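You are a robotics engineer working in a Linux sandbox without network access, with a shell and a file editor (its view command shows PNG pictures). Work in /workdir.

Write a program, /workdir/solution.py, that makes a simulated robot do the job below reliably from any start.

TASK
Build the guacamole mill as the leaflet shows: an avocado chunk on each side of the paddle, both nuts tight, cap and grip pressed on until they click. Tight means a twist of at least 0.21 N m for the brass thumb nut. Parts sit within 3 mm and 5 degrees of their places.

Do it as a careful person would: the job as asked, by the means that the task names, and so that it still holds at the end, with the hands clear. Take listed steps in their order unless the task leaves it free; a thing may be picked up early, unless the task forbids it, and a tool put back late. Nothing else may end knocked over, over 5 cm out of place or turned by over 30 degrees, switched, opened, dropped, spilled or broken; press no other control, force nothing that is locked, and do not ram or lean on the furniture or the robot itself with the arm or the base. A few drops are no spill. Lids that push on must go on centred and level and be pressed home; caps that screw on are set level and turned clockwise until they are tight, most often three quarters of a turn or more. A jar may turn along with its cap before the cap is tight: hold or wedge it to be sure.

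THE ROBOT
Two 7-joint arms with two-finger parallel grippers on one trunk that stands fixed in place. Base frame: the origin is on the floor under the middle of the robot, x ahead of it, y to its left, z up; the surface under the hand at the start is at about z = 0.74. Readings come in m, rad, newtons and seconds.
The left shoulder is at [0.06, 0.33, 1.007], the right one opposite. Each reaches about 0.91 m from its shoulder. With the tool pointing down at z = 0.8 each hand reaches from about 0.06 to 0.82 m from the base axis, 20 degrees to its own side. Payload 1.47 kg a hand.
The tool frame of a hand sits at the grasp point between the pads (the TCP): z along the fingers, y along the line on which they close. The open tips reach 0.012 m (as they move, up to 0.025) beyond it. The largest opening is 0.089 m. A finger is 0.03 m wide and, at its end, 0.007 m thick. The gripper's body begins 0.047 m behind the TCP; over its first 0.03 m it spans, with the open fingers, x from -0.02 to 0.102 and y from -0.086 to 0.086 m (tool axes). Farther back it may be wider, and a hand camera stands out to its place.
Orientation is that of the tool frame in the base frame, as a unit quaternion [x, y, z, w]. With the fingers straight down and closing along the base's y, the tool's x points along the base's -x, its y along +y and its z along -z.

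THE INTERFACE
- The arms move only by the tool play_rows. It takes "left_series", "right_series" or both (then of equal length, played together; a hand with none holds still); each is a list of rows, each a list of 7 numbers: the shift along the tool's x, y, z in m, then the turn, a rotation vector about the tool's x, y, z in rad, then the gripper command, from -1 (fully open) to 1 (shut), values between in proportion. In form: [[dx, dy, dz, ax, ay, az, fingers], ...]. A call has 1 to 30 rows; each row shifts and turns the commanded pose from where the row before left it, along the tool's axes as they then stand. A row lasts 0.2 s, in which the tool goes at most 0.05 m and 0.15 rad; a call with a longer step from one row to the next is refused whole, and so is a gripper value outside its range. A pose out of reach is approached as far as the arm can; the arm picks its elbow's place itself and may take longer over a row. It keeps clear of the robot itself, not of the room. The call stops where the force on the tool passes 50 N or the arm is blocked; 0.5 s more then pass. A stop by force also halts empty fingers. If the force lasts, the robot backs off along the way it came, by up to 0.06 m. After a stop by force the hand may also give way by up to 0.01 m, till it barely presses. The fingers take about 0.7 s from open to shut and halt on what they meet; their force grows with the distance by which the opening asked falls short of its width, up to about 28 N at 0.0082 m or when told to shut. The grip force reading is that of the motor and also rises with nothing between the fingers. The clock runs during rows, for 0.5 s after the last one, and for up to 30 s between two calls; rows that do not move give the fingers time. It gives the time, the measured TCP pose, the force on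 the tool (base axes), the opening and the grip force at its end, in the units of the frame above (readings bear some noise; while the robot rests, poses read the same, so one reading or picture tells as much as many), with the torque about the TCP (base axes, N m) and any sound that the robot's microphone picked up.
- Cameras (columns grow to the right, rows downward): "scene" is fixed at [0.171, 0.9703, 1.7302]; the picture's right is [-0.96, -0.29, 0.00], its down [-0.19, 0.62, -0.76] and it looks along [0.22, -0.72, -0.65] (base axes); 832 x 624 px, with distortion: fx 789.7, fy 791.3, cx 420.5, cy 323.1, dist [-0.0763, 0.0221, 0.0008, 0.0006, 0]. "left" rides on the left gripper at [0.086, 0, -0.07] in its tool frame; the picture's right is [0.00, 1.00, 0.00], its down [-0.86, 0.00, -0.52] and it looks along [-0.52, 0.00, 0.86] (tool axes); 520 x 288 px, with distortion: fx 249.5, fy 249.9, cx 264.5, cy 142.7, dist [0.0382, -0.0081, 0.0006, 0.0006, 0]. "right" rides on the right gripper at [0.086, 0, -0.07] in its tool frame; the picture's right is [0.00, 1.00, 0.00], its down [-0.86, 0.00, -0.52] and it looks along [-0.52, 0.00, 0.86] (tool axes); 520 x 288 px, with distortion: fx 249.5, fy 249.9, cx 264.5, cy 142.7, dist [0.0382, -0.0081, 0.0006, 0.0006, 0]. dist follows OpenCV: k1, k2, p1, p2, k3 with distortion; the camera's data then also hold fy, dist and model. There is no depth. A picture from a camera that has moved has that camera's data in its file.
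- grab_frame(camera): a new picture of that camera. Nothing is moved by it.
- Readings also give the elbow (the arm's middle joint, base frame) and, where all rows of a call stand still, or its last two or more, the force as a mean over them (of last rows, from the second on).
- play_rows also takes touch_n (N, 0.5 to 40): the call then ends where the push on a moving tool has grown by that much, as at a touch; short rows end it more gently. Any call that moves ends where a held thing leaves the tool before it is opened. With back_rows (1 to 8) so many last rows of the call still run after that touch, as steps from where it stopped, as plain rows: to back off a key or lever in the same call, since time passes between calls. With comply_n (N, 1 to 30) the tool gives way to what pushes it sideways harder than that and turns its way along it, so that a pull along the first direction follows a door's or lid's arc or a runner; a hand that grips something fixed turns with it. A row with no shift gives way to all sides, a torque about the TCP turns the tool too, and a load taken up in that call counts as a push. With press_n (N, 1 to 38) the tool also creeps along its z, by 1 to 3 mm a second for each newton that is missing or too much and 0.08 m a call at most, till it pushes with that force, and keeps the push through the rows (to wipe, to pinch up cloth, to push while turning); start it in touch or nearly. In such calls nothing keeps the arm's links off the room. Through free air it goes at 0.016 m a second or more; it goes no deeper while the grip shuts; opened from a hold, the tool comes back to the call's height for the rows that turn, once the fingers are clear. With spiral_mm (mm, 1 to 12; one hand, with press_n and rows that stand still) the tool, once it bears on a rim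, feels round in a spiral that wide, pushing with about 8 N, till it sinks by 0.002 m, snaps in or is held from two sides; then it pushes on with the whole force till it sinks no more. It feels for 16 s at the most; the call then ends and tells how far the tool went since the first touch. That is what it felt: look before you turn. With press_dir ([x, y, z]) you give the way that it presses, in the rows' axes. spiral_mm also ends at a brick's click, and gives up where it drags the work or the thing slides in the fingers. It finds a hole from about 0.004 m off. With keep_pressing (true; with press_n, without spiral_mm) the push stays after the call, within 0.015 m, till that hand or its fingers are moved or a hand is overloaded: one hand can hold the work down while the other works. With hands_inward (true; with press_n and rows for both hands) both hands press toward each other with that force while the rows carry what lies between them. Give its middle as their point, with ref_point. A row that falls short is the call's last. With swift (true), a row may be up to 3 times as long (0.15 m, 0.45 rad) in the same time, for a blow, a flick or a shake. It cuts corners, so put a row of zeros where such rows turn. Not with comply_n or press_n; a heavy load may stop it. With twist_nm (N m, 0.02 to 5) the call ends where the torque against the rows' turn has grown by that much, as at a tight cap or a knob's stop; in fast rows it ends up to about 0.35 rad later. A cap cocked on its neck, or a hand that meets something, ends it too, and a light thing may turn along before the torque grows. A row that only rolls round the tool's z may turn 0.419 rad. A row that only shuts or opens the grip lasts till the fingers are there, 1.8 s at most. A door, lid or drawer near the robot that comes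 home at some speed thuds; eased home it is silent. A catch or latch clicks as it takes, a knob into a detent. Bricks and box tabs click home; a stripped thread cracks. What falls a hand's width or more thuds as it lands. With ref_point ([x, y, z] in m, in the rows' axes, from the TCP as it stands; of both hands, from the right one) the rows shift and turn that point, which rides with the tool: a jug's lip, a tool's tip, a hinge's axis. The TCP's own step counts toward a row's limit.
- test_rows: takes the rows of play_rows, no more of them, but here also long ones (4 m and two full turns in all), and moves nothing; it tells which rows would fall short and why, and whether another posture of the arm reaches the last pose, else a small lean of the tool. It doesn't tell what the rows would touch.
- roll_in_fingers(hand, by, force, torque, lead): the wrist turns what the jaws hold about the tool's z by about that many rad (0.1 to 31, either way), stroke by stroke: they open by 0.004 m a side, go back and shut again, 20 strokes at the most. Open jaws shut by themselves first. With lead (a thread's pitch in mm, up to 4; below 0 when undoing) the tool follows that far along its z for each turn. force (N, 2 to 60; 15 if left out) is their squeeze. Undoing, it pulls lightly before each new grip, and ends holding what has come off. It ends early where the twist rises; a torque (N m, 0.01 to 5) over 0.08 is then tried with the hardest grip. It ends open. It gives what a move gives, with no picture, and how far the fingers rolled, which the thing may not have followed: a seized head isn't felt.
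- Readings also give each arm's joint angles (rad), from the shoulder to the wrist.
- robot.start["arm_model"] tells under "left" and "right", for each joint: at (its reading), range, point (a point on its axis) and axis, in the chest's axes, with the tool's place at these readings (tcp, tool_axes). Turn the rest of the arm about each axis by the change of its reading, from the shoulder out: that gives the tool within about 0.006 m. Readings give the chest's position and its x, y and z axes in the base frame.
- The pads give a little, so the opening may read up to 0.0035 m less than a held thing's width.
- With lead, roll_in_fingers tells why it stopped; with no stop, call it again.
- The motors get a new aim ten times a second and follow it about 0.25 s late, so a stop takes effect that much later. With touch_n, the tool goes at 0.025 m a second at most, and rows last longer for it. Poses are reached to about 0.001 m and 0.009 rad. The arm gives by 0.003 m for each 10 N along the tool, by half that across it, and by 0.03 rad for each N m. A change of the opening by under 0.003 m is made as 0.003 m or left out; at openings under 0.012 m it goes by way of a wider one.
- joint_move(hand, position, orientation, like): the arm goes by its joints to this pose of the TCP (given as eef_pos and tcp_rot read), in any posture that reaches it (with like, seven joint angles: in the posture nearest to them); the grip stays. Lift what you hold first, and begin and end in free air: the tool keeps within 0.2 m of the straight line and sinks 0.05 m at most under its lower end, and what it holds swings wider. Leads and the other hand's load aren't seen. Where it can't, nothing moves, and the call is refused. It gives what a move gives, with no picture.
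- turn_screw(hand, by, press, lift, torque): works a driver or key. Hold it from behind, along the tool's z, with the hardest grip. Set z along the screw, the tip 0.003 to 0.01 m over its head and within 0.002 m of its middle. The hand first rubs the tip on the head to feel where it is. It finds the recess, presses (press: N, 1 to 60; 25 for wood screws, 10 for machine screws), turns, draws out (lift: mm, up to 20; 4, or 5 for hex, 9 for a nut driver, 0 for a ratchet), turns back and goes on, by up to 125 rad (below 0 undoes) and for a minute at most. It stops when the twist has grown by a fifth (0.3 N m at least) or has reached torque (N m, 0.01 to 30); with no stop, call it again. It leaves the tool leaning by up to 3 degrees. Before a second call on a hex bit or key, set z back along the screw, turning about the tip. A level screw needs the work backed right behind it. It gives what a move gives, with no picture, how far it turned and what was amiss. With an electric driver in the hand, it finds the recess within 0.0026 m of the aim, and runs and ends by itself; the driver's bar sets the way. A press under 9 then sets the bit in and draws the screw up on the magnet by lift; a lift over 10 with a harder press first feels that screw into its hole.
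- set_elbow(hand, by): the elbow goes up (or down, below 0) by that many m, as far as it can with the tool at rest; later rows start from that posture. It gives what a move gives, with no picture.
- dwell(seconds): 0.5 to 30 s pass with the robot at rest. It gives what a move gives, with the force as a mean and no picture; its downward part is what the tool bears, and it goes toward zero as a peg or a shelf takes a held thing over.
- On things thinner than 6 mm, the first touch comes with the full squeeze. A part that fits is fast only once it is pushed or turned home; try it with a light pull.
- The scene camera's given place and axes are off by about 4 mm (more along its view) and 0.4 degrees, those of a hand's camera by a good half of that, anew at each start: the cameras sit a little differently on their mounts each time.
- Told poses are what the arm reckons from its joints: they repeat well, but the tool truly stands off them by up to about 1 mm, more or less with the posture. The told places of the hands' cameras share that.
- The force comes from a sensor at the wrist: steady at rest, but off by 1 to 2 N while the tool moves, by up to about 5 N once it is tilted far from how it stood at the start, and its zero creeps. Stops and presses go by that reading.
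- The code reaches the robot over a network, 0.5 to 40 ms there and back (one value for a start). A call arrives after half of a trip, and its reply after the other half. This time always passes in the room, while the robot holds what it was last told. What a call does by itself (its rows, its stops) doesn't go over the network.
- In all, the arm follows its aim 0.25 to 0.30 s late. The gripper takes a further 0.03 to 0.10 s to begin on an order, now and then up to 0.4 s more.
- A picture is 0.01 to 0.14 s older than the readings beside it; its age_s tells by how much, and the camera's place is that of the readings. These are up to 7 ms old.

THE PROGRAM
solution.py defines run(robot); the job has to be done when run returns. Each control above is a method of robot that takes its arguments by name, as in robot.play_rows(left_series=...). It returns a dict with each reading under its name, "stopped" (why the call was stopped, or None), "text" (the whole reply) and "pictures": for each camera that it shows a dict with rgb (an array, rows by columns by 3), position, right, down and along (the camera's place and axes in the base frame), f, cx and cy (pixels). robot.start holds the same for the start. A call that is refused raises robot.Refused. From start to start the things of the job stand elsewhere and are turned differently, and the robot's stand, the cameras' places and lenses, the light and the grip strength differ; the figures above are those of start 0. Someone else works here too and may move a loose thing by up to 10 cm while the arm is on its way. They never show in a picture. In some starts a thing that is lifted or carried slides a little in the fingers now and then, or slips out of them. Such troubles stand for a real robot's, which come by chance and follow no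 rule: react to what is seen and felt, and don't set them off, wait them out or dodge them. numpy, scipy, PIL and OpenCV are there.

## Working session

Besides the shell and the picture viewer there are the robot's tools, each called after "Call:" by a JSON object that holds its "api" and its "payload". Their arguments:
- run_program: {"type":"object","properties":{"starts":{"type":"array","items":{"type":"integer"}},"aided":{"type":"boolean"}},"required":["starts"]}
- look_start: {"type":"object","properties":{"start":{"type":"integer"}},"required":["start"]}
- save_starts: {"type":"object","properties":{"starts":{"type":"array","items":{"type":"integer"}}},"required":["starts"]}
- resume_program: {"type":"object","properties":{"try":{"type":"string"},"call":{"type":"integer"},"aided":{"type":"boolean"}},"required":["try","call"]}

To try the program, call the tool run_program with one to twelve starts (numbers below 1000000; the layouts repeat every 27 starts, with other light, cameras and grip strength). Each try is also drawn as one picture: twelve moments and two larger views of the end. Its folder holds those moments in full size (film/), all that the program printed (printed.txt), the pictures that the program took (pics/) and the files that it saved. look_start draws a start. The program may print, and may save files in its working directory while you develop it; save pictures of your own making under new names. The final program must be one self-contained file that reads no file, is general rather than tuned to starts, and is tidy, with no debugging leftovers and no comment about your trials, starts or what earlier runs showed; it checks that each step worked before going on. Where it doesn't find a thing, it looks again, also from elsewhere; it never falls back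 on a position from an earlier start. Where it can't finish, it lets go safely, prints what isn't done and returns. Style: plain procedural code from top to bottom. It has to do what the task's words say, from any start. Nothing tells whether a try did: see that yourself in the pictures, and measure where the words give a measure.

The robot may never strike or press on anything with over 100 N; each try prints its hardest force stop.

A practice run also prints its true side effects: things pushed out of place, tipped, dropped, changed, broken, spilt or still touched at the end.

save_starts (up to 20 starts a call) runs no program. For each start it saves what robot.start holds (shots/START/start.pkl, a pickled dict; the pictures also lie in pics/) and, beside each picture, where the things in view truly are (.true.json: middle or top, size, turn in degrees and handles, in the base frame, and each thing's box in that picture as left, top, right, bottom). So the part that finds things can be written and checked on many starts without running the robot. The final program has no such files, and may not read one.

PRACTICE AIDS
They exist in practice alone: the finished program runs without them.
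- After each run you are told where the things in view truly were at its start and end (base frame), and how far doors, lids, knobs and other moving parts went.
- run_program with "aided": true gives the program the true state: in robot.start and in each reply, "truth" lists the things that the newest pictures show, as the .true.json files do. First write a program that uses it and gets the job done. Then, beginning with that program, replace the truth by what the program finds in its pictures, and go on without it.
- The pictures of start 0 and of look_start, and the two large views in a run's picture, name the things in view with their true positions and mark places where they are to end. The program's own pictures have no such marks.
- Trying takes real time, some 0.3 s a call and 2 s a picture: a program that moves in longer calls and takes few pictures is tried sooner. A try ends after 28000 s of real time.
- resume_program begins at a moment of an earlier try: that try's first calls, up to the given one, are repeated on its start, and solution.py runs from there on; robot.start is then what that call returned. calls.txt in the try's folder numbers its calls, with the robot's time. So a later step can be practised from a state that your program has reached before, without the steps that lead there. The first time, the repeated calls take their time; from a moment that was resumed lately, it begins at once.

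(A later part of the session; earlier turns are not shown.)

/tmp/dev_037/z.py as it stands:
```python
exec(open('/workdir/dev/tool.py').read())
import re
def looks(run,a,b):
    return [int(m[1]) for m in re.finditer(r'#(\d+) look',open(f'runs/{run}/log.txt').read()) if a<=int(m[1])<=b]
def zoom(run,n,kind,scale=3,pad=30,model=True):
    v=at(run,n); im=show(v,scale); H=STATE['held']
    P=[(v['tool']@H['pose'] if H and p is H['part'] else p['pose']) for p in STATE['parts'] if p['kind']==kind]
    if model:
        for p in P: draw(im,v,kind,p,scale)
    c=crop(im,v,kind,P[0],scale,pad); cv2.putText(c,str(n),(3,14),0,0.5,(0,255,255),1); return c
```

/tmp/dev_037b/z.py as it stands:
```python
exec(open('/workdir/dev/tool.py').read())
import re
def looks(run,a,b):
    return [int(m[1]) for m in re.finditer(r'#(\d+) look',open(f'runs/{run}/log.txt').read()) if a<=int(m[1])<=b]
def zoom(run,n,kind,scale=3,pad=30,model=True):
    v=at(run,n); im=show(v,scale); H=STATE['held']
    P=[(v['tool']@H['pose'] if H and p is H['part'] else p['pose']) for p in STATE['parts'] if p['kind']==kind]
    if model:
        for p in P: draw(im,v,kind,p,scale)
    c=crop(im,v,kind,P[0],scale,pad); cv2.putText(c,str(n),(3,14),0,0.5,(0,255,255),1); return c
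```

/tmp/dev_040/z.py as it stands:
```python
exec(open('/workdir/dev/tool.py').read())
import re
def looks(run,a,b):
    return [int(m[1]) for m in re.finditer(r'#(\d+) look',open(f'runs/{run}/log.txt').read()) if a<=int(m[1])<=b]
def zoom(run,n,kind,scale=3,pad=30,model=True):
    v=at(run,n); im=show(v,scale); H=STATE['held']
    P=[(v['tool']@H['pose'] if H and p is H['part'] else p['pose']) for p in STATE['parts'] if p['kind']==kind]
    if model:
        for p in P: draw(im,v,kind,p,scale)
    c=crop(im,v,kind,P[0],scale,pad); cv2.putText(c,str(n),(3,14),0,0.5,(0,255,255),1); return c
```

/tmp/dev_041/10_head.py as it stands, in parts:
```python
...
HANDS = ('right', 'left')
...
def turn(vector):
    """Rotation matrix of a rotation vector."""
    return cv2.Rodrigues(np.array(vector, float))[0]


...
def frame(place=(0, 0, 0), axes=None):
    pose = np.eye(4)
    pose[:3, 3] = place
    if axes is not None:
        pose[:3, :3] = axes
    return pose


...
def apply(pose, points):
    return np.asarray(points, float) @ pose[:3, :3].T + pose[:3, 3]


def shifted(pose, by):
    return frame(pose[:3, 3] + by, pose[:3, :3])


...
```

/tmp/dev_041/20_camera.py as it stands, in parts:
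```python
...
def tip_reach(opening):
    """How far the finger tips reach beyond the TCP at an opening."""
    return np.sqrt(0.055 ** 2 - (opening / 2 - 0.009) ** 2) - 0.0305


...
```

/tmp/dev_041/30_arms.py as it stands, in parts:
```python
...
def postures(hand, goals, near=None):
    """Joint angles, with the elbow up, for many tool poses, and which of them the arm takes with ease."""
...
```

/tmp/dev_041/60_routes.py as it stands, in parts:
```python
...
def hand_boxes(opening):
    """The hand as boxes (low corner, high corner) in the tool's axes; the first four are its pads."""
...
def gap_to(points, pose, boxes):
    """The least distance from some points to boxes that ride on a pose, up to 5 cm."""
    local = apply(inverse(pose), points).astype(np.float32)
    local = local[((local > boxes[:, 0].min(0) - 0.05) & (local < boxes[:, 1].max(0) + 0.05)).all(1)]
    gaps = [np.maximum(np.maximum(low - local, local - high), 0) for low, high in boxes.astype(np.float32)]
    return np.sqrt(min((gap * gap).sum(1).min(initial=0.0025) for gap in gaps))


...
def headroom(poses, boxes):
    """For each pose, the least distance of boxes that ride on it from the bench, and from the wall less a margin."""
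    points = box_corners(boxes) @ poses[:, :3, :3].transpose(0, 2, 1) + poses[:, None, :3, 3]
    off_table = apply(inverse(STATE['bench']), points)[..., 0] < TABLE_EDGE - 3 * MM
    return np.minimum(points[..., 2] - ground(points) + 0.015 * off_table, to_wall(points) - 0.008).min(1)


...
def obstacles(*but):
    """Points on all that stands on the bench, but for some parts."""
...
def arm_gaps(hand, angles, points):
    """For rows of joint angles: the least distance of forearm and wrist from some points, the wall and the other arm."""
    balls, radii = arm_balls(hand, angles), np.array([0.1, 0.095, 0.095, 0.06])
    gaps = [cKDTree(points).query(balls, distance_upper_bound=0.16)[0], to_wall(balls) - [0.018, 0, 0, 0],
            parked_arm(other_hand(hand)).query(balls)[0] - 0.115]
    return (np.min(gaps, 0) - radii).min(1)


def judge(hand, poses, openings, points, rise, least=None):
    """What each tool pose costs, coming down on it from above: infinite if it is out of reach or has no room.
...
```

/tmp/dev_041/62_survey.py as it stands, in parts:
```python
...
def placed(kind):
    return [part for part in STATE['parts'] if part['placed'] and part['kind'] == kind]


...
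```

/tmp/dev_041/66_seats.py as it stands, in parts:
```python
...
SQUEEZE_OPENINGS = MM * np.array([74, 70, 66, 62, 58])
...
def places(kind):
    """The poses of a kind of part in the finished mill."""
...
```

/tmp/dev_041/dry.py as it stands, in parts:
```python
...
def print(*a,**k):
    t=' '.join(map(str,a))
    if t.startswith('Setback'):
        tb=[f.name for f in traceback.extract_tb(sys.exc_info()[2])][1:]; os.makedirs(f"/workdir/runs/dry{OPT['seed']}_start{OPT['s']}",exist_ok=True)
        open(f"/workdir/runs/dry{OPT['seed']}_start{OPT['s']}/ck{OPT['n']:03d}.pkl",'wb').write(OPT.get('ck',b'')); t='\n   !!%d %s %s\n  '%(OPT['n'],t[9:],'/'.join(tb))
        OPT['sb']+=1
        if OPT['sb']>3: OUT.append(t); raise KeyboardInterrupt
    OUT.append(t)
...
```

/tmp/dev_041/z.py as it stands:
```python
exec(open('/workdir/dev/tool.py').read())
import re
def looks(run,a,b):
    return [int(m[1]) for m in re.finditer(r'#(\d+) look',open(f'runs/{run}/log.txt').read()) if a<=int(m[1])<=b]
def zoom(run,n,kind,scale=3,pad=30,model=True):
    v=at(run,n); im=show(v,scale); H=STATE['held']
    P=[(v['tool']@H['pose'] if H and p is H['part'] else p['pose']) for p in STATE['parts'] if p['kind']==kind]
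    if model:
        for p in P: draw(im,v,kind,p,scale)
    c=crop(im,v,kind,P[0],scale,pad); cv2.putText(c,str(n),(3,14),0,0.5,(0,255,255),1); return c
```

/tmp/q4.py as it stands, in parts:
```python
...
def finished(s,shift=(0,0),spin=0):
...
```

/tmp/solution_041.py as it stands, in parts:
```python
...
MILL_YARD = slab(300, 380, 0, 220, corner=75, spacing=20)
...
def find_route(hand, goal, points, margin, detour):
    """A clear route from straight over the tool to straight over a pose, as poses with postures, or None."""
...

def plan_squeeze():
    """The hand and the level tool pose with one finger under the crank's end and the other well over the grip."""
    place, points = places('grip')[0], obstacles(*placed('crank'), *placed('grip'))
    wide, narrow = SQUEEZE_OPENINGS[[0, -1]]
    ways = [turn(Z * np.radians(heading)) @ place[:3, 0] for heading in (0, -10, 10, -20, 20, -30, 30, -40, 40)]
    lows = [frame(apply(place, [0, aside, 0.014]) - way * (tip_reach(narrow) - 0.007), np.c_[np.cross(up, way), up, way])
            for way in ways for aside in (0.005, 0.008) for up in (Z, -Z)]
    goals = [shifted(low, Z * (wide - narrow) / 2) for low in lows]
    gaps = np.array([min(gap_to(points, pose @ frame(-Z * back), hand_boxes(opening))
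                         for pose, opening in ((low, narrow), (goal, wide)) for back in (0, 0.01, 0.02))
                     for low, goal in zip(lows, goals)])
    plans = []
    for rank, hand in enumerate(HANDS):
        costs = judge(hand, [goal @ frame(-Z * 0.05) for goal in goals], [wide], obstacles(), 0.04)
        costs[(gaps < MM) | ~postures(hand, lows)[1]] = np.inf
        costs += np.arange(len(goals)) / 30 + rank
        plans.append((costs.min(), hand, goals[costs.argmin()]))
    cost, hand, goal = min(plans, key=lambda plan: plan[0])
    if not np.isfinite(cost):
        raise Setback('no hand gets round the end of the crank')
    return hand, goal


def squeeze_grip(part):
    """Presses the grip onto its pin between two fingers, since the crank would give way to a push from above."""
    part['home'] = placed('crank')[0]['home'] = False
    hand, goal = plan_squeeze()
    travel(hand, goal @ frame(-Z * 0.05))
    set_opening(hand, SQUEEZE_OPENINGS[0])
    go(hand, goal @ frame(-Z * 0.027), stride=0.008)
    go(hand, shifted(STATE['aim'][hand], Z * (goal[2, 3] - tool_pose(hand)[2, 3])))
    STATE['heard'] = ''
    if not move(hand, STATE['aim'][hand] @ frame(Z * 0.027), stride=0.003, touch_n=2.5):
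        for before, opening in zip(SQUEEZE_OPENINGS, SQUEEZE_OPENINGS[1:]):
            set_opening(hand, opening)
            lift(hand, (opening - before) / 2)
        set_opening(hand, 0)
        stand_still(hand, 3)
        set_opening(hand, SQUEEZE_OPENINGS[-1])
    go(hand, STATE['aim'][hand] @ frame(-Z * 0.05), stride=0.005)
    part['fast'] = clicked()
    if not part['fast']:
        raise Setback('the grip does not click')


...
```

```bash
cd /workdir; cat dev/build.sh; cat > /tmp/q5.py <<'E'
exec(open('/tmp/q4.py').read().split("if __name__")[0])
finished(6,(-0.002,-0.002),2)
place, points = places('grip')[0], obstacles(*placed('crank'), *placed('grip'))
wide, narrow = SQUEEZE_OPENINGS[[0, -1]]
print(SQUEEZE_OPENINGS, place[:3,3], place[:3,0])
for heading in (0, -10, 10, -20, 20, -30, 30, -40, 40,-50,50,-60,60):
  way=turn(Z * np.radians(heading)) @ place[:3, 0]
  for aside in (0.005,0.008):
    for up in (Z,-Z):
      low=frame(apply(place, [0, aside, 0.014]) - way * (tip_reach(narrow) - 0.007), np.c_[np.cross(up, way), up, way])
      goal=shifted(low, Z * (wide - narrow) / 2)
      gap=min(gap_to(points, pose @ frame(-Z * back), hand_boxes(opening)) for pose, opening in ((low, narrow), (goal, wide)) for back in (0, 0.01, 0.02))
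      o=''
      for hand in HANDS:
        p=[goal@frame(-Z*0.05)]*2
        a,g=postures(hand,p)
        o+=' | %s low %d back %d arm %.3f room %.3f c %.1f c04 %.1f'%(hand,postures(hand,[low]*2)[1][0],g[0],arm_gaps(hand,a,obstacles())[0],headroom(np.array(p),hand_boxes(wide))[0],judge(hand,p,[wide],obstacles(),0.04)[0],judge(hand,[goal@frame(-Z*0.04)]*2,[wide],obstacles(),0.04)[0])
      print(heading,aside,up[2],'gap %.4f'%gap,o,flush=True)
E
pkill -f q4.py; time timeout 150 python3 /tmp/q5.py
```

```text
#!/bin/bash
# usage: [CK=runs/x/ckNNN.pkl] build.sh [extra files...]   (no extras = final build)
cd /workdir; cat dev/[1-7][0-9]_*.py "$@" > solution.py
if [ $# -gt 0 ]; then python3 - <<P >> solution.py
import base64,zlib
ck="$CK"
print('\nRESUME =', (base64.b64encode(zlib.compress(open(ck,'rb').read())).decode(), int(ck[-7:-4])) if ck else None)
P
else python3 - <<'P'
import re
s=''.join(l for l in open('solution.py') if not re.match(r'\s*(log|peek)\(',l))
open('solution.py','w').write(re.sub(r'\n{4,}','\n\n\n',s))
P
fi
python3 -m py_compile solution.py && wc -l solution.py; python3 -m pyflakes solution.py 2>/dev/null
[0.074 0.07  0.066 0.062 0.058] [ 0.4585 -0.2177  0.9643] [0.9997 0.0247 0.    ]
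0 0.005 1.0 gap 0.0010  | right low 1 back 0 arm -0.027 room 0.154 c inf c04 inf | left low 1 back 1 arm -0.040 room 0.154 c inf c04 inf
0 0.005 -1.0 gap 0.0010  | right low 1 back 0 arm -0.027 room 0.154 c inf c04 inf | left low 1 back 1 arm -0.040 room 0.154 c inf c04 inf
0 0.008 1.0 gap 0.0012  | right low 1 back 0 arm -0.025 room 0.155 c inf c04 inf | left low 1 back 1 arm -0.037 room 0.155 c inf c04 inf
0 0.008 -1.0 gap 0.0012  | right low 1 back 0 arm -0.025 room 0.155 c inf c04 inf | left low 1 back 1 arm -0.037 room 0.155 c inf c04 inf
-10 0.005 1.0 gap 0.0010  | right low 1 back 1 arm -0.001 room 0.154 c inf c04 inf | left low 1 back 1 arm -0.004 room 0.154 c inf c04 inf
-10 0.005 -1.0 gap 0.0010  | right low 1 back 1 arm -0.001 room 0.154 c inf c04 inf | left low 1 back 1 arm -0.004 room 0.154 c inf c04 inf
-10 0.008 1.0 gap 0.0012  | right low 1 back 1 arm 0.001 room 0.155 c inf c04 0.8 | left low 1 back 1 arm -0.001 room 0.155 c inf c04 inf
-10 0.008 -1.0 gap 0.0012  | right low 1 back 1 arm 0.001 room 0.155 c inf c04 1.1 | left low 1 back 1 arm -0.001 room 0.155 c inf c04 inf
10 0.005 1.0 gap 0.0010  | right low 0 back 0 arm -0.088 room 0.154 c inf c04 inf | left low 1 back 1 arm -0.077 room 0.154 c inf c04 inf
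10 0.005 -1.0 gap 0.0010  | right low 0 back 0 arm -0.025 room 0.154 c inf c04 inf | left low 1 back 1 arm -0.077 room 0.154 c inf c04 inf
10 0.008 1.0 gap 0.0012  | right low 0 back 0 arm -0.024 room 0.155 c inf c04 inf | left low 1 back 1 arm -0.074 room 0.155 c inf c04 inf
10 0.008 -1.0 gap 0.0012  | right low 0 back 0 arm -0.024 room 0.155 c inf c04 inf | left low 1 back 1 arm -0.074 room 0.155 c inf c04 inf
-20 0.005 1.0 gap 0.0000  | right low 1 back 1 arm 0.044 room 0.154 c 0.6 c04 0.8 | left low 1 back 1 arm 0.031 room 0.154 c 1.1 c04 1.2
-20 0.005 -1.0 gap 0.0000  | right low 1 back 1 arm 0.044 room 0.154 c 1.0 c04 1.1 | left low 1 back 1 arm 0.031 room 0.154 c 0.7 c04 0.9
-20 0.008 1.0 gap 0.0000  | right low 1 back 1 arm 0.047 room 0.155 c 0.6 c04 0.8 | left low 1 back 1 arm 0.034 room 0.155 c 1.1 c04 1.2
-20 0.008 -1.0 gap 0.0000  | right low 1 back 1 arm 0.047 room 0.155 c 1.0 c04 1.1 | left low 1 back 1 arm 0.034 room 0.155 c 0.7 c04 0.9
20 0.005 1.0 gap 0.0009  | right low 0 back 0 arm -0.024 room 0.154 c inf c04 inf | left low 1 back 1 arm -0.111 room 0.154 c inf c04 inf
20 0.005 -1.0 gap 0.0009  | right low 0 back 0 arm -0.090 room 0.154 c inf c04 inf | left low 1 back 1 arm -0.111 room 0.154 c inf c04 inf
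20 0.008 1.0 gap 0.0012  | right low 0 back 0 arm -0.024 room 0.155 c inf c04 inf | left low 1 back 1 arm -0.108 room 0.155 c inf c04 inf
20 0.008 -1.0 gap 0.0012  | right low 0 back 0 arm -0.089 room 0.155 c inf c04 inf | left low 1 back 1 arm -0.108 room 0.155 c inf c04 inf
-30 0.005 1.0 gap 0.0000  | right low 1 back 1 arm 0.089 room 0.154 c 0.7 c04 1.2 | left low 1 back 1 arm 0.065 room 0.154 c 1.2 c04 1.7
-30 0.005 -1.0 gap 0.0000  | right low 1 back 1 arm 0.089 room 0.154 c 1.0 c04 1.5 | left low 1 back 1 arm 0.065 room 0.154 c 0.9 c04 1.4
-30 0.008 1.0 gap 0.0000  | right low 1 back 1 arm 0.090 room 0.155 c 0.7 c04 1.2 | left low 1 back 1 arm 0.068 room 0.155 c 1.2 c04 1.7
-30 0.008 -1.0 gap 0.0000  | right low 1 back 1 arm 0.090 room 0.155 c 1.0 c04 1.5 | left low 1 back 1 arm 0.068 room 0.155 c 0.9 c04 1.4
30 0.005 1.0 gap 0.0000  | right low 1 back 0 arm -0.026 room 0.154 c inf c04 inf | left low 1 back 0 arm -0.135 room 0.154 c inf c04 inf
30 0.005 -1.0 gap 0.0000  | right low 1 back 0 arm -0.026 room 0.154 c inf c04 inf | left low 1 back 0 arm -0.135 room 0.154 c inf c04 inf
30 0.008 1.0 gap 0.0010  | right low 1 back 0 arm -0.026 room 0.155 c inf c04 inf | left low 1 back 0 arm -0.133 room 0.155 c inf c04 inf
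30 0.008 -1.0 gap 0.0010  | right low 1 back 0 arm -0.026 room 0.155 c inf c04 inf | left low 1 back 0 arm -0.133 room 0.155 c inf c04 inf
-40 0.005 1.0 gap 0.0000  | right low 1 back 1 arm 0.081 room 0.154 c 1.3 c04 2.9 | left low 1 back 1 arm 0.081 room 0.154 c 1.9 c04 3.5
-40 0.005 -1.0 gap 0.0000  | right low 1 back 1 arm 0.081 room 0.154 c 1.6 c04 3.3 | left low 1 back 1 arm 0.081 room 0.154 c 1.7 c04 3.3
-40 0.008 1.0 gap 0.0000  | right low 1 back 1 arm 0.082 room 0.155 c 1.2 c04 2.8 | left low 1 back 1 arm 0.082 room 0.155 c 1.8 c04 3.5
-40 0.008 -1.0 gap 0.0000  | right low 1 back 1 arm 0.082 room 0.155 c 1.5 c04 3.2 | left low 1 back 1 arm 0.082 room 0.155 c 1.6 c04 3.3
40 0.005 1.0 gap 0.0000  | right low 1 back 1 arm -0.000 room 0.154 c inf c04 2.8 | left low 0 back 0 arm -0.111 room 0.154 c inf c04 inf
40 0.005 -1.0 gap 0.0000  | right low 1 back 1 arm -0.001 room 0.154 c inf c04 2.4 | left low 0 back 0 arm -0.112 room 0.154 c inf c04 inf
40 0.008 1.0 gap 0.0000  | right low 1 back 1 arm -0.001 room 0.155 c inf c04 inf | left low 0 back 0 arm -0.112 room 0.155 c inf c04 inf
40 0.008 -1.0 gap 0.0000  | right low 1 back 1 arm -0.001 room 0.155 c inf c04 inf | left low 0 back 0 arm -0.111 room 0.155 c inf c04 inf
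-50 0.005 1.0 gap 0.0000  | right low 1 back 1 arm 0.069 room 0.154 c 2.9 c04 inf | left low 0 back 0 arm 0.069 room 0.154 c inf c04 inf
-50 0.005 -1.0 gap 0.0000  | right low 1 back 1 arm 0.069 room 0.154 c 3.2 c04 inf | left low 0 back 0 arm 0.069 room 0.154 c inf c04 inf
-50 0.008 1.0 gap 0.0000  | right low 1 back 1 arm 0.069 room 0.155 c 2.8 c04 inf | left low 0 back 0 arm 0.069 room 0.155 c inf c04 inf
-50 0.008 -1.0 gap 0.0000  | right low 1 back 1 arm 0.069 room 0.155 c 3.2 c04 inf | left low 0 back 0 arm 0.069 room 0.155 c inf c04 inf
50 0.005 1.0 gap 0.0000  | right low 1 back 1 arm 0.046 room 0.154 c 1.8 c04 inf | left low 0 back 0 arm -0.104 room 0.154 c inf c04 inf
50 0.005 -1.0 gap 0.0000  | right low 1 back 1 arm 0.046 room 0.154 c 1.5 c04 inf | left low 0 back 0 arm -0.105 room 0.154 c inf c04 inf
50 0.008 1.0 gap 0.0000  | right low 1 back 1 arm 0.044 room 0.155 c 2.1 c04 inf | left low 0 back 0 arm -0.104 room 0.155 c inf c04 inf
50 0.008 -1.0 gap 0.0000  | right low 1 back 1 arm 0.044 room 0.155 c 1.7 c04 inf | left low 0 back 0 arm -0.106 room 0.155 c inf c04 inf
-60 0.005 1.0 gap 0.0000  | right low 1 back 1 arm 0.045 room 0.154 c inf c04 inf | left low 0 back 0 arm 0.045 room 0.154 c inf c04 inf
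-60 0.005 -1.0 gap 0.0000  | right low 1 back 1 arm 0.044 room 0.154 c inf c04 inf | left low 0 back 0 arm 0.044 room 0.154 c inf c04 inf
-60 0.008 1.0 gap 0.0000  | right low 1 back 1 arm 0.045 room 0.155 c inf c04 inf | left low 0 back 0 arm 0.045 room 0.155 c inf c04 inf
-60 0.008 -1.0 gap 0.0000  | right low 1 back 1 arm 0.045 room 0.155 c inf c04 inf | left low 0 back 0 arm 0.045 room 0.155 c inf c04 inf
60 0.005 1.0 gap 0.0000  | right low 1 back 1 arm 0.164 room 0.154 c 3.0 c04 inf | left low 0 back 0 arm -0.113 room 0.154 c inf c04 inf
60 0.005 -1.0 gap 0.0000  | right low 1 back 1 arm 0.164 room 0.154 c 2.6 c04 inf | left low 0 back 0 arm -0.113 room 0.154 c inf c04 inf
60 0.008 1.0 gap 0.0000  | right low 1 back 1 arm 0.167 room 0.155 c 3.8 c04 inf | left low 0 back 0 arm -0.114 room 0.155 c inf c04 inf
60 0.008 -1.0 gap 0.0000  | right low 1 back 1 arm 0.167 room 0.155 c 3.4 c04 inf | left low 0 back 0 arm -0.113 room 0.155 c inf c04 inf
real	0m9.523s
user	0m9.628s
sys	0m0.065s
```

```bash
cd /workdir; cat > /tmp/q6.py <<'E'
exec(open('/tmp/q4.py').read().split("if __name__")[0])
import sys
src=open('/tmp/solution_041.py').read()
old=src[src.index('def plan_squeeze'):src.index('def squeeze_grip')]
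exec(old.replace('def plan_squeeze','def plan_old'))
exec(old.replace('def plan_squeeze','def plan_new').replace('(0, -10, 10, -20, 20, -30, 30, -40, 40)','(0, -10, 10, -20, 20, -30, 30, -40, 40, -12, 12, -14, 14, -16, 16)'))
def say(f):
    try:
        h,g=f()
    except Setback: return 'NONE'
    try:
        pts=obstacles(); yard=apply(placed('base')[0]['pose'], MILL_YARD); goal=g@frame(-Z*0.05)
        r=find_route(h,goal,np.vstack([pts,yard]),0.04,False) or find_route(h,goal,np.vstack([pts,yard]),0.014,False)
        for margin, detour in ((0.02, False), (0.01, False), (0.015, True), (0.005, True), (0.0005, True)):
            r=r or find_route(h,goal,pts,margin,detour)
    except Exception as e: r=repr(e); print(r)
    return '%s hd %.0f up %d route %d'%(h,np.degrees(np.arctan2(g[1,2],g[0,2])),g[2,1].round(),bool(r))
shift=float(sys.argv[1])
for spin in (0,1.5,3,4.5):
    finished(6,(shift,-0.002),spin)
    print(shift,spin,say(plan_old),'|',say(plan_new),flush=True)
E
nproc; time (for s in -0.002 -0.005 -0.008 0.0; do OMP_NUM_THREADS=1 timeout 200 python3 /tmp/q6.py $s & done; wait)
```

```text
2
-0.008 0 left hd -11 up -1 route 1 | right hd -13 up 1 route 1
-0.005 0 right hd -11 up 1 route 1 | right hd -11 up 1 route 1
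-0.002 0 right hd -11 up 1 route 1 | right hd -11 up 1 route 1
0.0 0 right hd -11 up 1 route 1 | right hd -11 up 1 route 1
-0.008 1.5 NONE | right hd -11 up 1 route 1
-0.005 1.5 NONE | right hd -11 up 1 route 1
0.0 1.5 NONE | right hd -11 up 1 route 1
-0.002 1.5 NONE | right hd -11 up 1 route 1
-0.008 3 NONE | right hd -12 up 1 route 1
-0.005 3 NONE | right hd -12 up 1 route 1
0.0 3 NONE | right hd -10 up 1 route 1
-0.002 3 NONE | right hd -10 up 1 route 1
-0.008 4.5 NONE | NONE
-0.005 4.5 NONE | NONE
0.0 4.5 NONE | right hd -10 up 1 route 1
-0.002 4.5 NONE | right hd -10 up 1 route 1
real	0m36.105s
user	1m10.769s
sys	0m0.195s
```

```bash
cd /workdir/runs/042_start442; ls; ls pics | tail -24; grep -n "grab_frame" calls.txt | tail -16; python3 - <<'E'
from PIL import Image, ImageDraw
import glob
f=sorted([p for p in glob.glob('pics/*.png') if 'scene' not in p], key=lambda p:int(p.split('/')[1].split('_')[0]))[-12:]
M=Image.new('RGB',(520*3,288*4))
for i,p in enumerate(f):
    im=Image.open(p).convert('RGB'); ImageDraw.Draw(im).text((5,5),p,fill='red'); M.paste(im,(520*(i%3),288*(i//3)))
M.save('/tmp/m442.png')
E
```

```text
calls.txt
film
film.png
pics
printed.txt
solution.py
956_right.json
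956_right.png
964_right.json
964_right.png
968_right.json
968_right.png
973_right.json
973_right.png
975_right.json
975_right.png
979_right.json
979_right.png
981_right.json
981_right.png
984_left.json
984_left.png
986_left.json
986_left.png
990_right.json
990_right.png
994_right.json
994_right.png
998_right.json
998_right.png
952:952 2053.4 s grab_frame
958:958 2066.1 s grab_frame
969:969 2082.3 s grab_frame
972:972 2086.8 s grab_frame
975:975 2120.9 s grab_frame
978:978 2125.4 s grab_frame
981:981 2160.7 s grab_frame
986:986 2166.9 s grab_frame
994:994 2182.5 s grab_frame
1002:1002 2198.2 s grab_frame
1007:1007 2211.6 s grab_frame
1010:1010 2219.4 s grab_frame
1016:1016 2234.6 s grab_frame
1021:1021 2240.8 s grab_frame
1026:1026 2248.8 s grab_frame
1053:1053 2291.8 s grab_frame
```

View /tmp/m442.png

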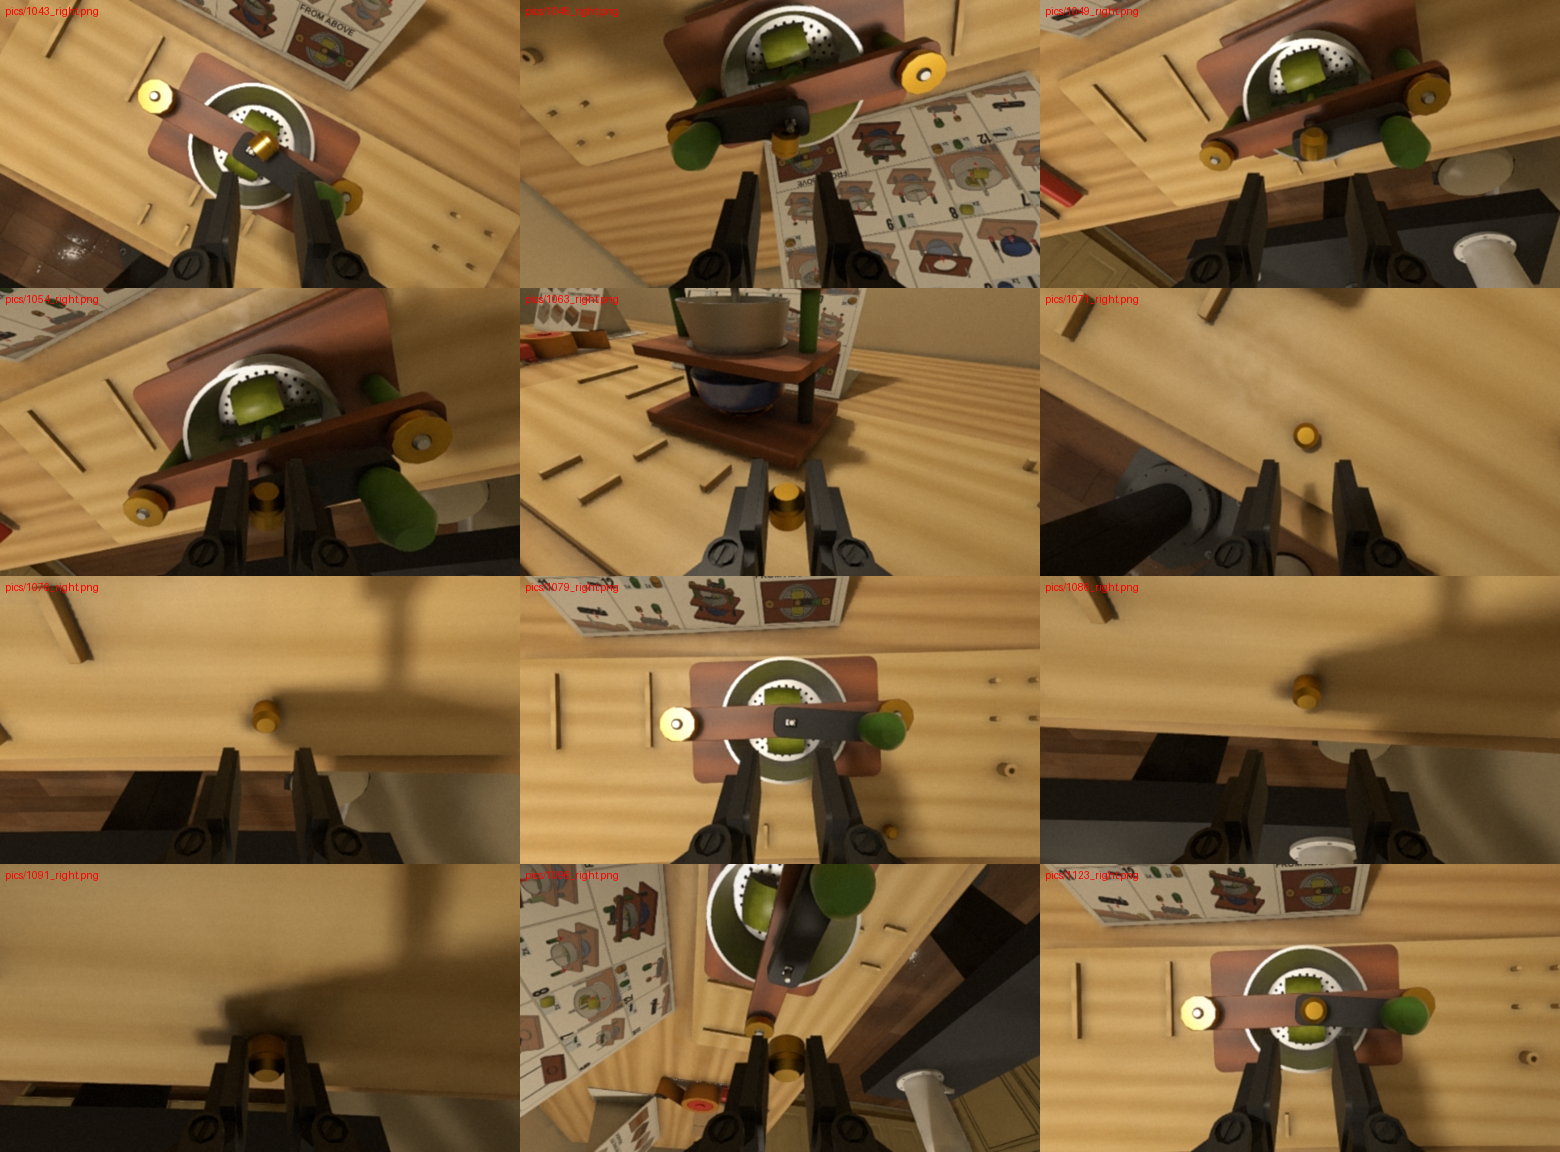

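```bash
cd /workdir/runs/042_start442; python3 - <<'E'
import itertools
L=[l.split() for l in open('calls.txt') if l[0].isdigit()]
o=[]
for k,g in itertools.groupby(L[740:],key=lambda l:l[3]):
    g=list(g); o.append(f"{g[0][0]}:{k[:4]}x{len(g)}")
print(' '.join(o))
from PIL import Image, ImageDraw
import glob
f=sorted([p for p in glob.glob('pics/*.png') if 'scene' not in p], key=lambda p:int(p.split('/')[1].split('_')[0]))[-48:-12]
M=Image.new('RGB',(347*6,192*6))
for i,p in enumerate(f):
    im=Image.open(p).convert('RGB').resize((347,192)); ImageDraw.Draw(im).text((5,5),p,fill='red'); M.paste(im,(347*(i%6),192*(i//6)))
M.save('/tmp/m442b.png')
E
grep -n "^PLACES" -A16 /workdir/solution.py; grep -n "'fast'\|fast=" /workdir/solution.py; grep -n "'heard'" /workdir/solution.py
```

```text
741:playx10 751:joinx1 752:grabx1 753:joinx1 754:grabx1 755:playx1 756:joinx1 757:playx1 758:grabx1 759:joinx1 760:playx2 762:grabx1 763:joinx1 764:grabx1 765:playx1 766:joinx1 767:playx1 768:grabx1 769:joinx1 770:grabx1 771:joinx2 773:playx1 774:grabx1 775:joinx1 776:grabx1 777:joinx2 779:playx2 781:grabx1 782:playx1 783:joinx1 784:playx2 786:grabx1 787:playx2 789:joinx1 790:playx2 792:grabx1 793:playx4 797:grabx1 798:playx3 801:joinx1 802:playx1 803:grabx1 804:playx9 813:joinx1 814:playx1 815:grabx1 816:playx1 817:joinx1 818:playx18 836:joinx1 837:grabx1 838:playx1 839:joinx1 840:playx10 850:joinx1 851:grabx1 852:joinx1 853:grabx1 854:joinx1 855:grabx1 856:joinx1 857:playx11 868:grabx1 869:joinx1 870:playx5 875:joinx1 876:grabx1 877:playx1 878:joinx1 879:playx12 891:grabx1 892:playx6 898:joinx1 899:grabx1 900:playx1 901:joinx1 902:playx1 903:grabx1 904:playx1 905:joinx1 906:playx2 908:grabx1 909:joinx1 910:grabx1 911:playx1 912:joinx1 913:playx1 914:grabx1 915:joinx1 916:grabx1 917:joinx2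 919:grabx1 920:joinx1 921:grabx1 922:joinx2 924:playx1 925:grabx1 926:playx1 927:joinx1 928:playx1 929:grabx1 930:playx1 931:joinx1 932:playx1 933:grabx1 934:joinx1 935:grabx1 936:joinx1 937:grabx1 938:joinx1 939:grabx1 940:playx1 941:joinx1 942:playx1 943:grabx1 944:playx1 945:joinx1 946:playx1 947:grabx1 948:playx4 952:grabx1 953:playx5 958:grabx1 959:playx1 960:joinx1 961:playx6 967:joinx1 968:playx1 969:grabx1 970:playx1 971:joinx1 972:grabx1 973:joinx1 974:playx1 975:grabx1 976:playx1 977:joinx1 978:grabx1 979:joinx1 980:playx1 981:grabx1 982:playx4 986:grabx1 987:playx3 990:joinx2 992:playx2 994:grabx1 995:playx5 1000:joinx2 1002:grabx1 1003:playx1 1004:joinx1 1005:playx2 1007:grabx1 1008:playx1 1009:joinx1 1010:grabx1 1011:playx1 1012:joinx1 1013:playx3 1016:grabx1 1017:playx4 1021:grabx1 1022:playx3 1025:joinx1 1026:grabx1 1027:playx25 1052:joinx1 1053:grabx1 1054:joinx2
1400:PLACES = {
1401-    'long spacer': ('base', RODS_AT, 22, {177: 0.8}),
1402-    'bowl': ('base', [(0, 0)], 22, {5: 1.2}),
1403-    'deck': ('base', [(0, 0)], 97, {102: 0.8}),
1404-    'hopper': ('deck', [(0, 0)], -6, {18: 1.2}),
1405-    'sieve': ('hopper', [(0, 0)], 3.5, {15: 1.2}),
1406-    'paddle': ('sieve', [(0, 0)], 3.5, {16: 0.8}),
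1407-    'chunk': ('paddle', [(27.5, 0), (-27.5, 0)], 0, {}),
1408-    'short spacer': ('deck', RODS_AT, 12, {90: 0.8}),
1409-    'bridge': ('paddle', [(0, 0)], 71, {57: 2, 47: 1.2, 35.5: 0.7, 31: 0.8}),
1410-    'nut': ('bridge', RODS_AT, 14, {16: 0.8}),
1411-    'crank': ('paddle', [(0, 0)], 106, {22: 0.9, 12: 0.7}),
1412-    'grip': ('crank', [(0, -62)], 12, {20: 0.8}),
1413-    'cap': ('crank', [(0, 0)], 12, {10: 0.8}),
1414-}
1415-ON_RODS = ('long spacer', 'deck', 'short spacer', 'bridge')
1416-# For parts that fit only when rightly turned: how far from their middle a turn takes up their play.
1955:        sag = CRANK_SAGS[any(cap.get('fast') for cap in placed('cap'))]
2073:    part['fast'] = part['kind'] == 'nut' or clicked()
2116:    part['fast'] = clicked()
2117:    if not part['fast']:
2259:    if part['score'] < SEEN and not (part['felt'] or part.get('fast')):
2263:    if not part.get('fast') and (kind in ('nut', 'cap') or is_astray(part) and part.get('mended', 0) < 2):
2317:            part.update(fast=False, home=False)
2319:    return kinds + [part['kind'] for part in placed('grip') if part['home'] and not part.get('fast')]
234:    STATE['heard'] += reply.get('heard') or ''
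2018:    return 'snap' in STATE['heard'] or 'click' in STATE['heard']
2107:    STATE['heard'] = ''
2208:    STATE['heard'] = ''
2227:        STATE['heard'], STATE['held']['seat'] = '', seats[0]
2314:    if 'pop' in STATE['heard']:
2315:        STATE['heard'] = ''
```

View /tmp/m442b.png

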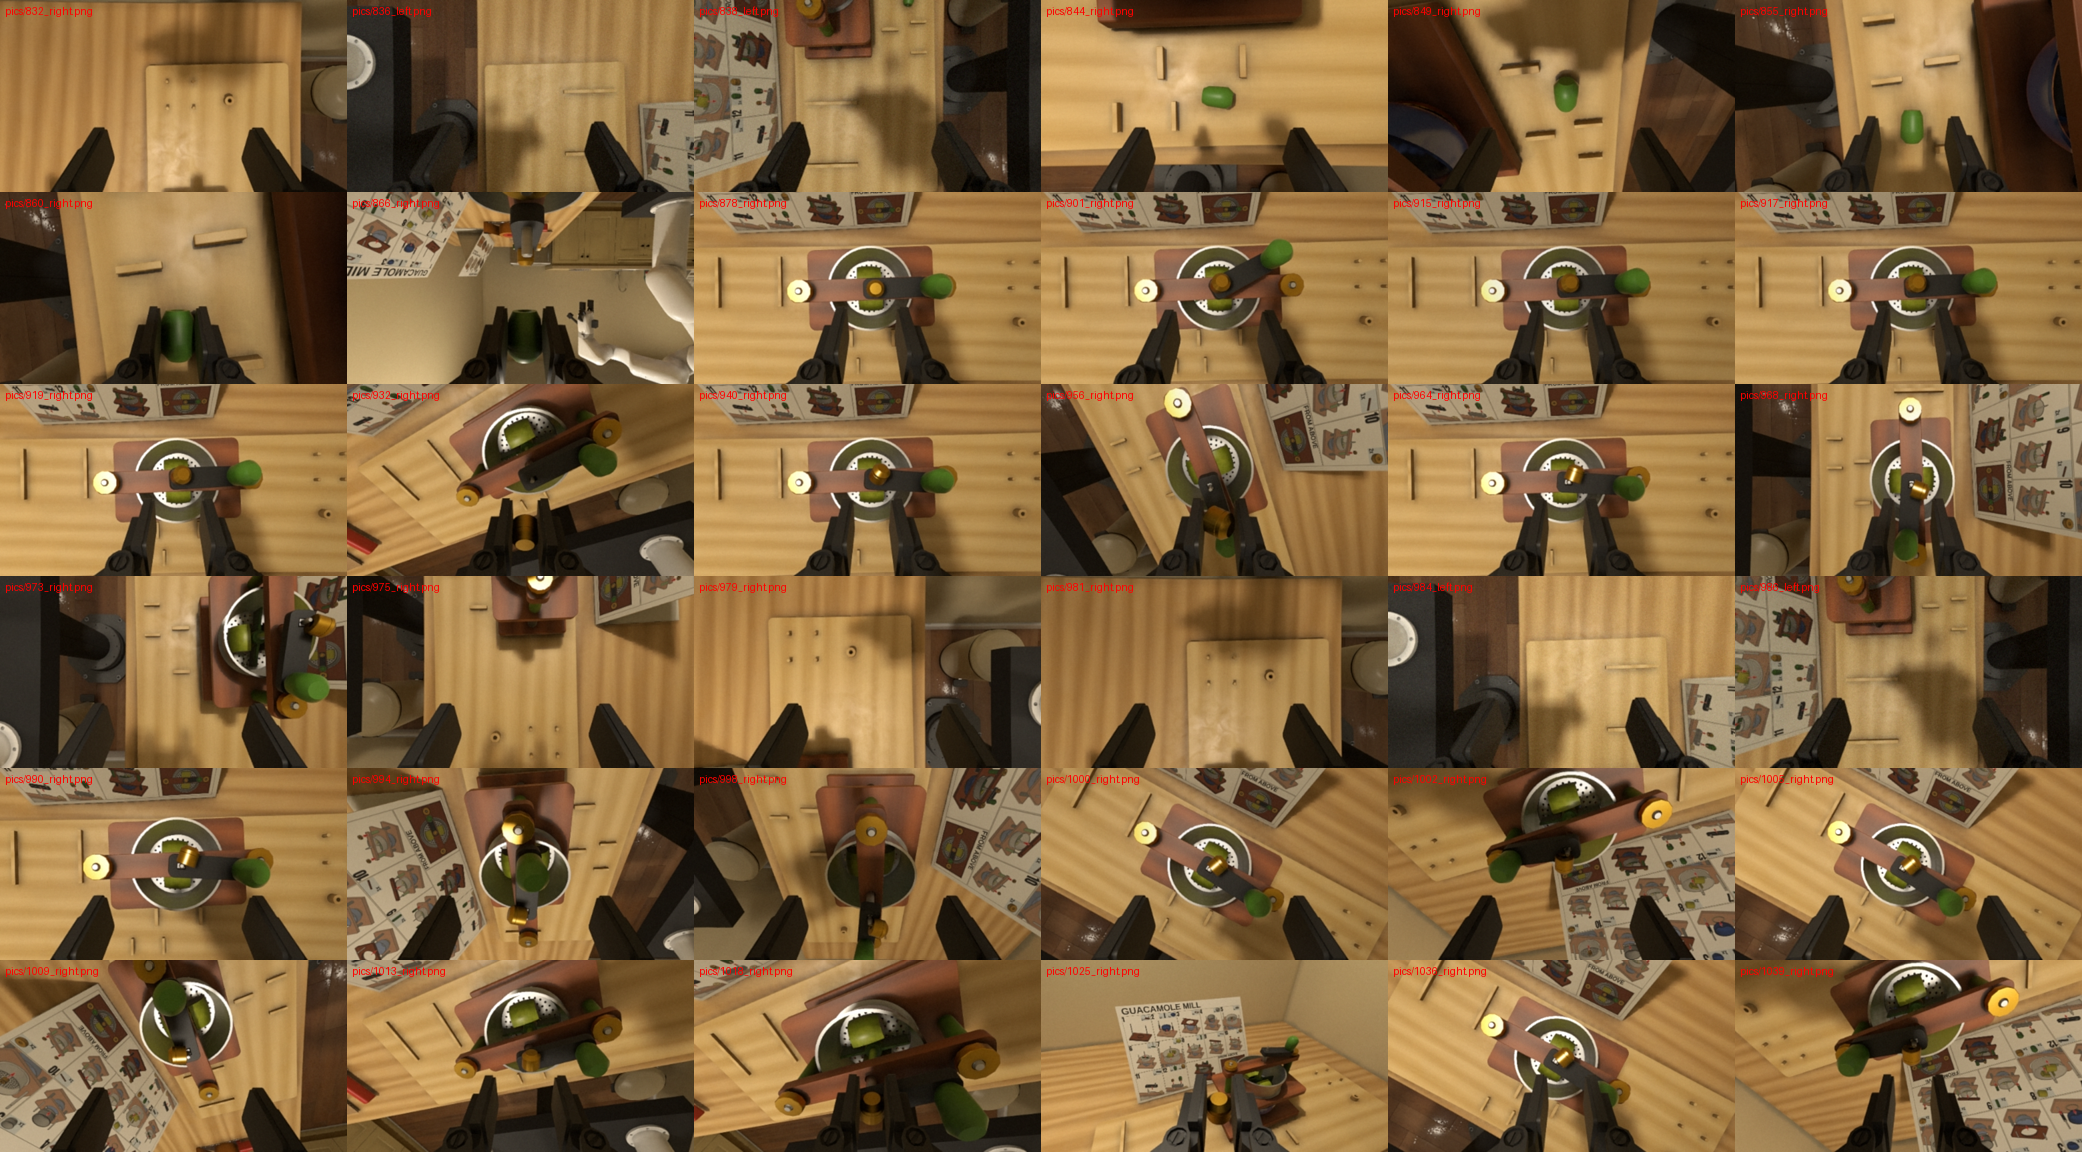

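```bash
cd /workdir/runs/042_start442; python3 - <<'E'
import itertools
L=[l.split() for l in open('calls.txt') if l[0].isdigit()]
o=[]
for k,g in itertools.groupby(L[640:760],key=lambda l:l[3]):
    g=list(g); o.append(f"{g[0][0]}:{k[:4]}x{len(g)}")
print(' '.join(o))
from PIL import Image, ImageDraw
import glob
f=sorted([p for p in glob.glob('pics/*.png') if 'scene' not in p], key=lambda p:int(p.split('/')[1].split('_')[0]))[-64:-48]
M=Image.new('RGB',(390*4,216*4))
for i,p in enumerate(f):
    im=Image.open(p).convert('RGB').resize((390,216)); ImageDraw.Draw(im).text((5,5),p,fill='red'); M.paste(im,(390*(i%4),216*(i//4)))
M.save('/tmp/m442c.png')
E
cd /workdir; grep -n "^def gap_to" -A14 solution.py; cat runs/042_start438/printed.txt; ls runs/042_start438/pics | sort -n | tail -4
```

```text
641:grabx1 642:playx1 643:joinx1 644:playx2 646:grabx1 647:playx1 648:joinx1 649:playx3 652:grabx1 653:playx4 657:grabx1 658:playx3 661:joinx1 662:playx1 663:grabx1 664:playx12 676:joinx1 677:playx1 678:grabx1 679:joinx1 680:playx1 681:grabx1 682:playx1 683:joinx1 684:playx2 686:grabx1 687:playx1 688:joinx1 689:playx3 692:grabx1 693:playx4 697:grabx1 698:playx3 701:joinx1 702:grabx1 703:playx11 714:joinx1 715:grabx1 716:playx1 717:joinx1 718:playx18 736:joinx1 737:grabx1 738:playx2 740:joinx1 741:playx10 751:joinx1 752:grabx1 753:joinx1 754:grabx1 755:playx1 756:joinx1 757:playx1 758:grabx1 759:joinx1 760:playx1
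906:def gap_to(points, pose, boxes):
907-    """The least distance from some points to boxes that ride on a pose, up to 5 cm."""
908-    local = apply(inverse(pose), points).astype(np.float32)
909-    local = local[((local > boxes[:, 0].min(0) - 0.05) & (local < boxes[:, 1].max(0) + 0.05)).all(1)]
910-    gaps = [np.maximum(np.maximum(low - local, local - high), 0) for low, high in boxes.astype(np.float32)]
911-    return np.sqrt(min((gap * gap).sum(1).min(initial=0.0025) for gap in gaps))
912-
913-
914-def to_wall(points):
915-    return apply(inverse(STATE['bench']), points)[..., 1] - WALL
916-
917-
918-def headroom(poses, boxes):
919-    """For each pose, the least distance of boxes that ride on it from the bench, and from the wall less a margin."""
920-    points = box_corners(boxes) @ poses[:, :3, :3].transpose(0, 2, 1) + poses[:, None, :3, 3]
Setback: no hand gets round the end of the crank.
Setback: no hand gets round the end of the crank.
Setback: no hand gets round the end of the crank.
Setback: no hand gets round the end of the crank.
Setback: no hand gets round the end of the crank.
Setback: no hand gets round the end of the crank.
Setback: no hand gets round the end of the crank.
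Setback: no hand gets round the end of the crank.
Setback: no hand gets round the end of the crank.
Setback: no hand gets round the end of the crank.
Not done: grip.
777_right.json
777_right.png
779_right.json
779_right.png
```

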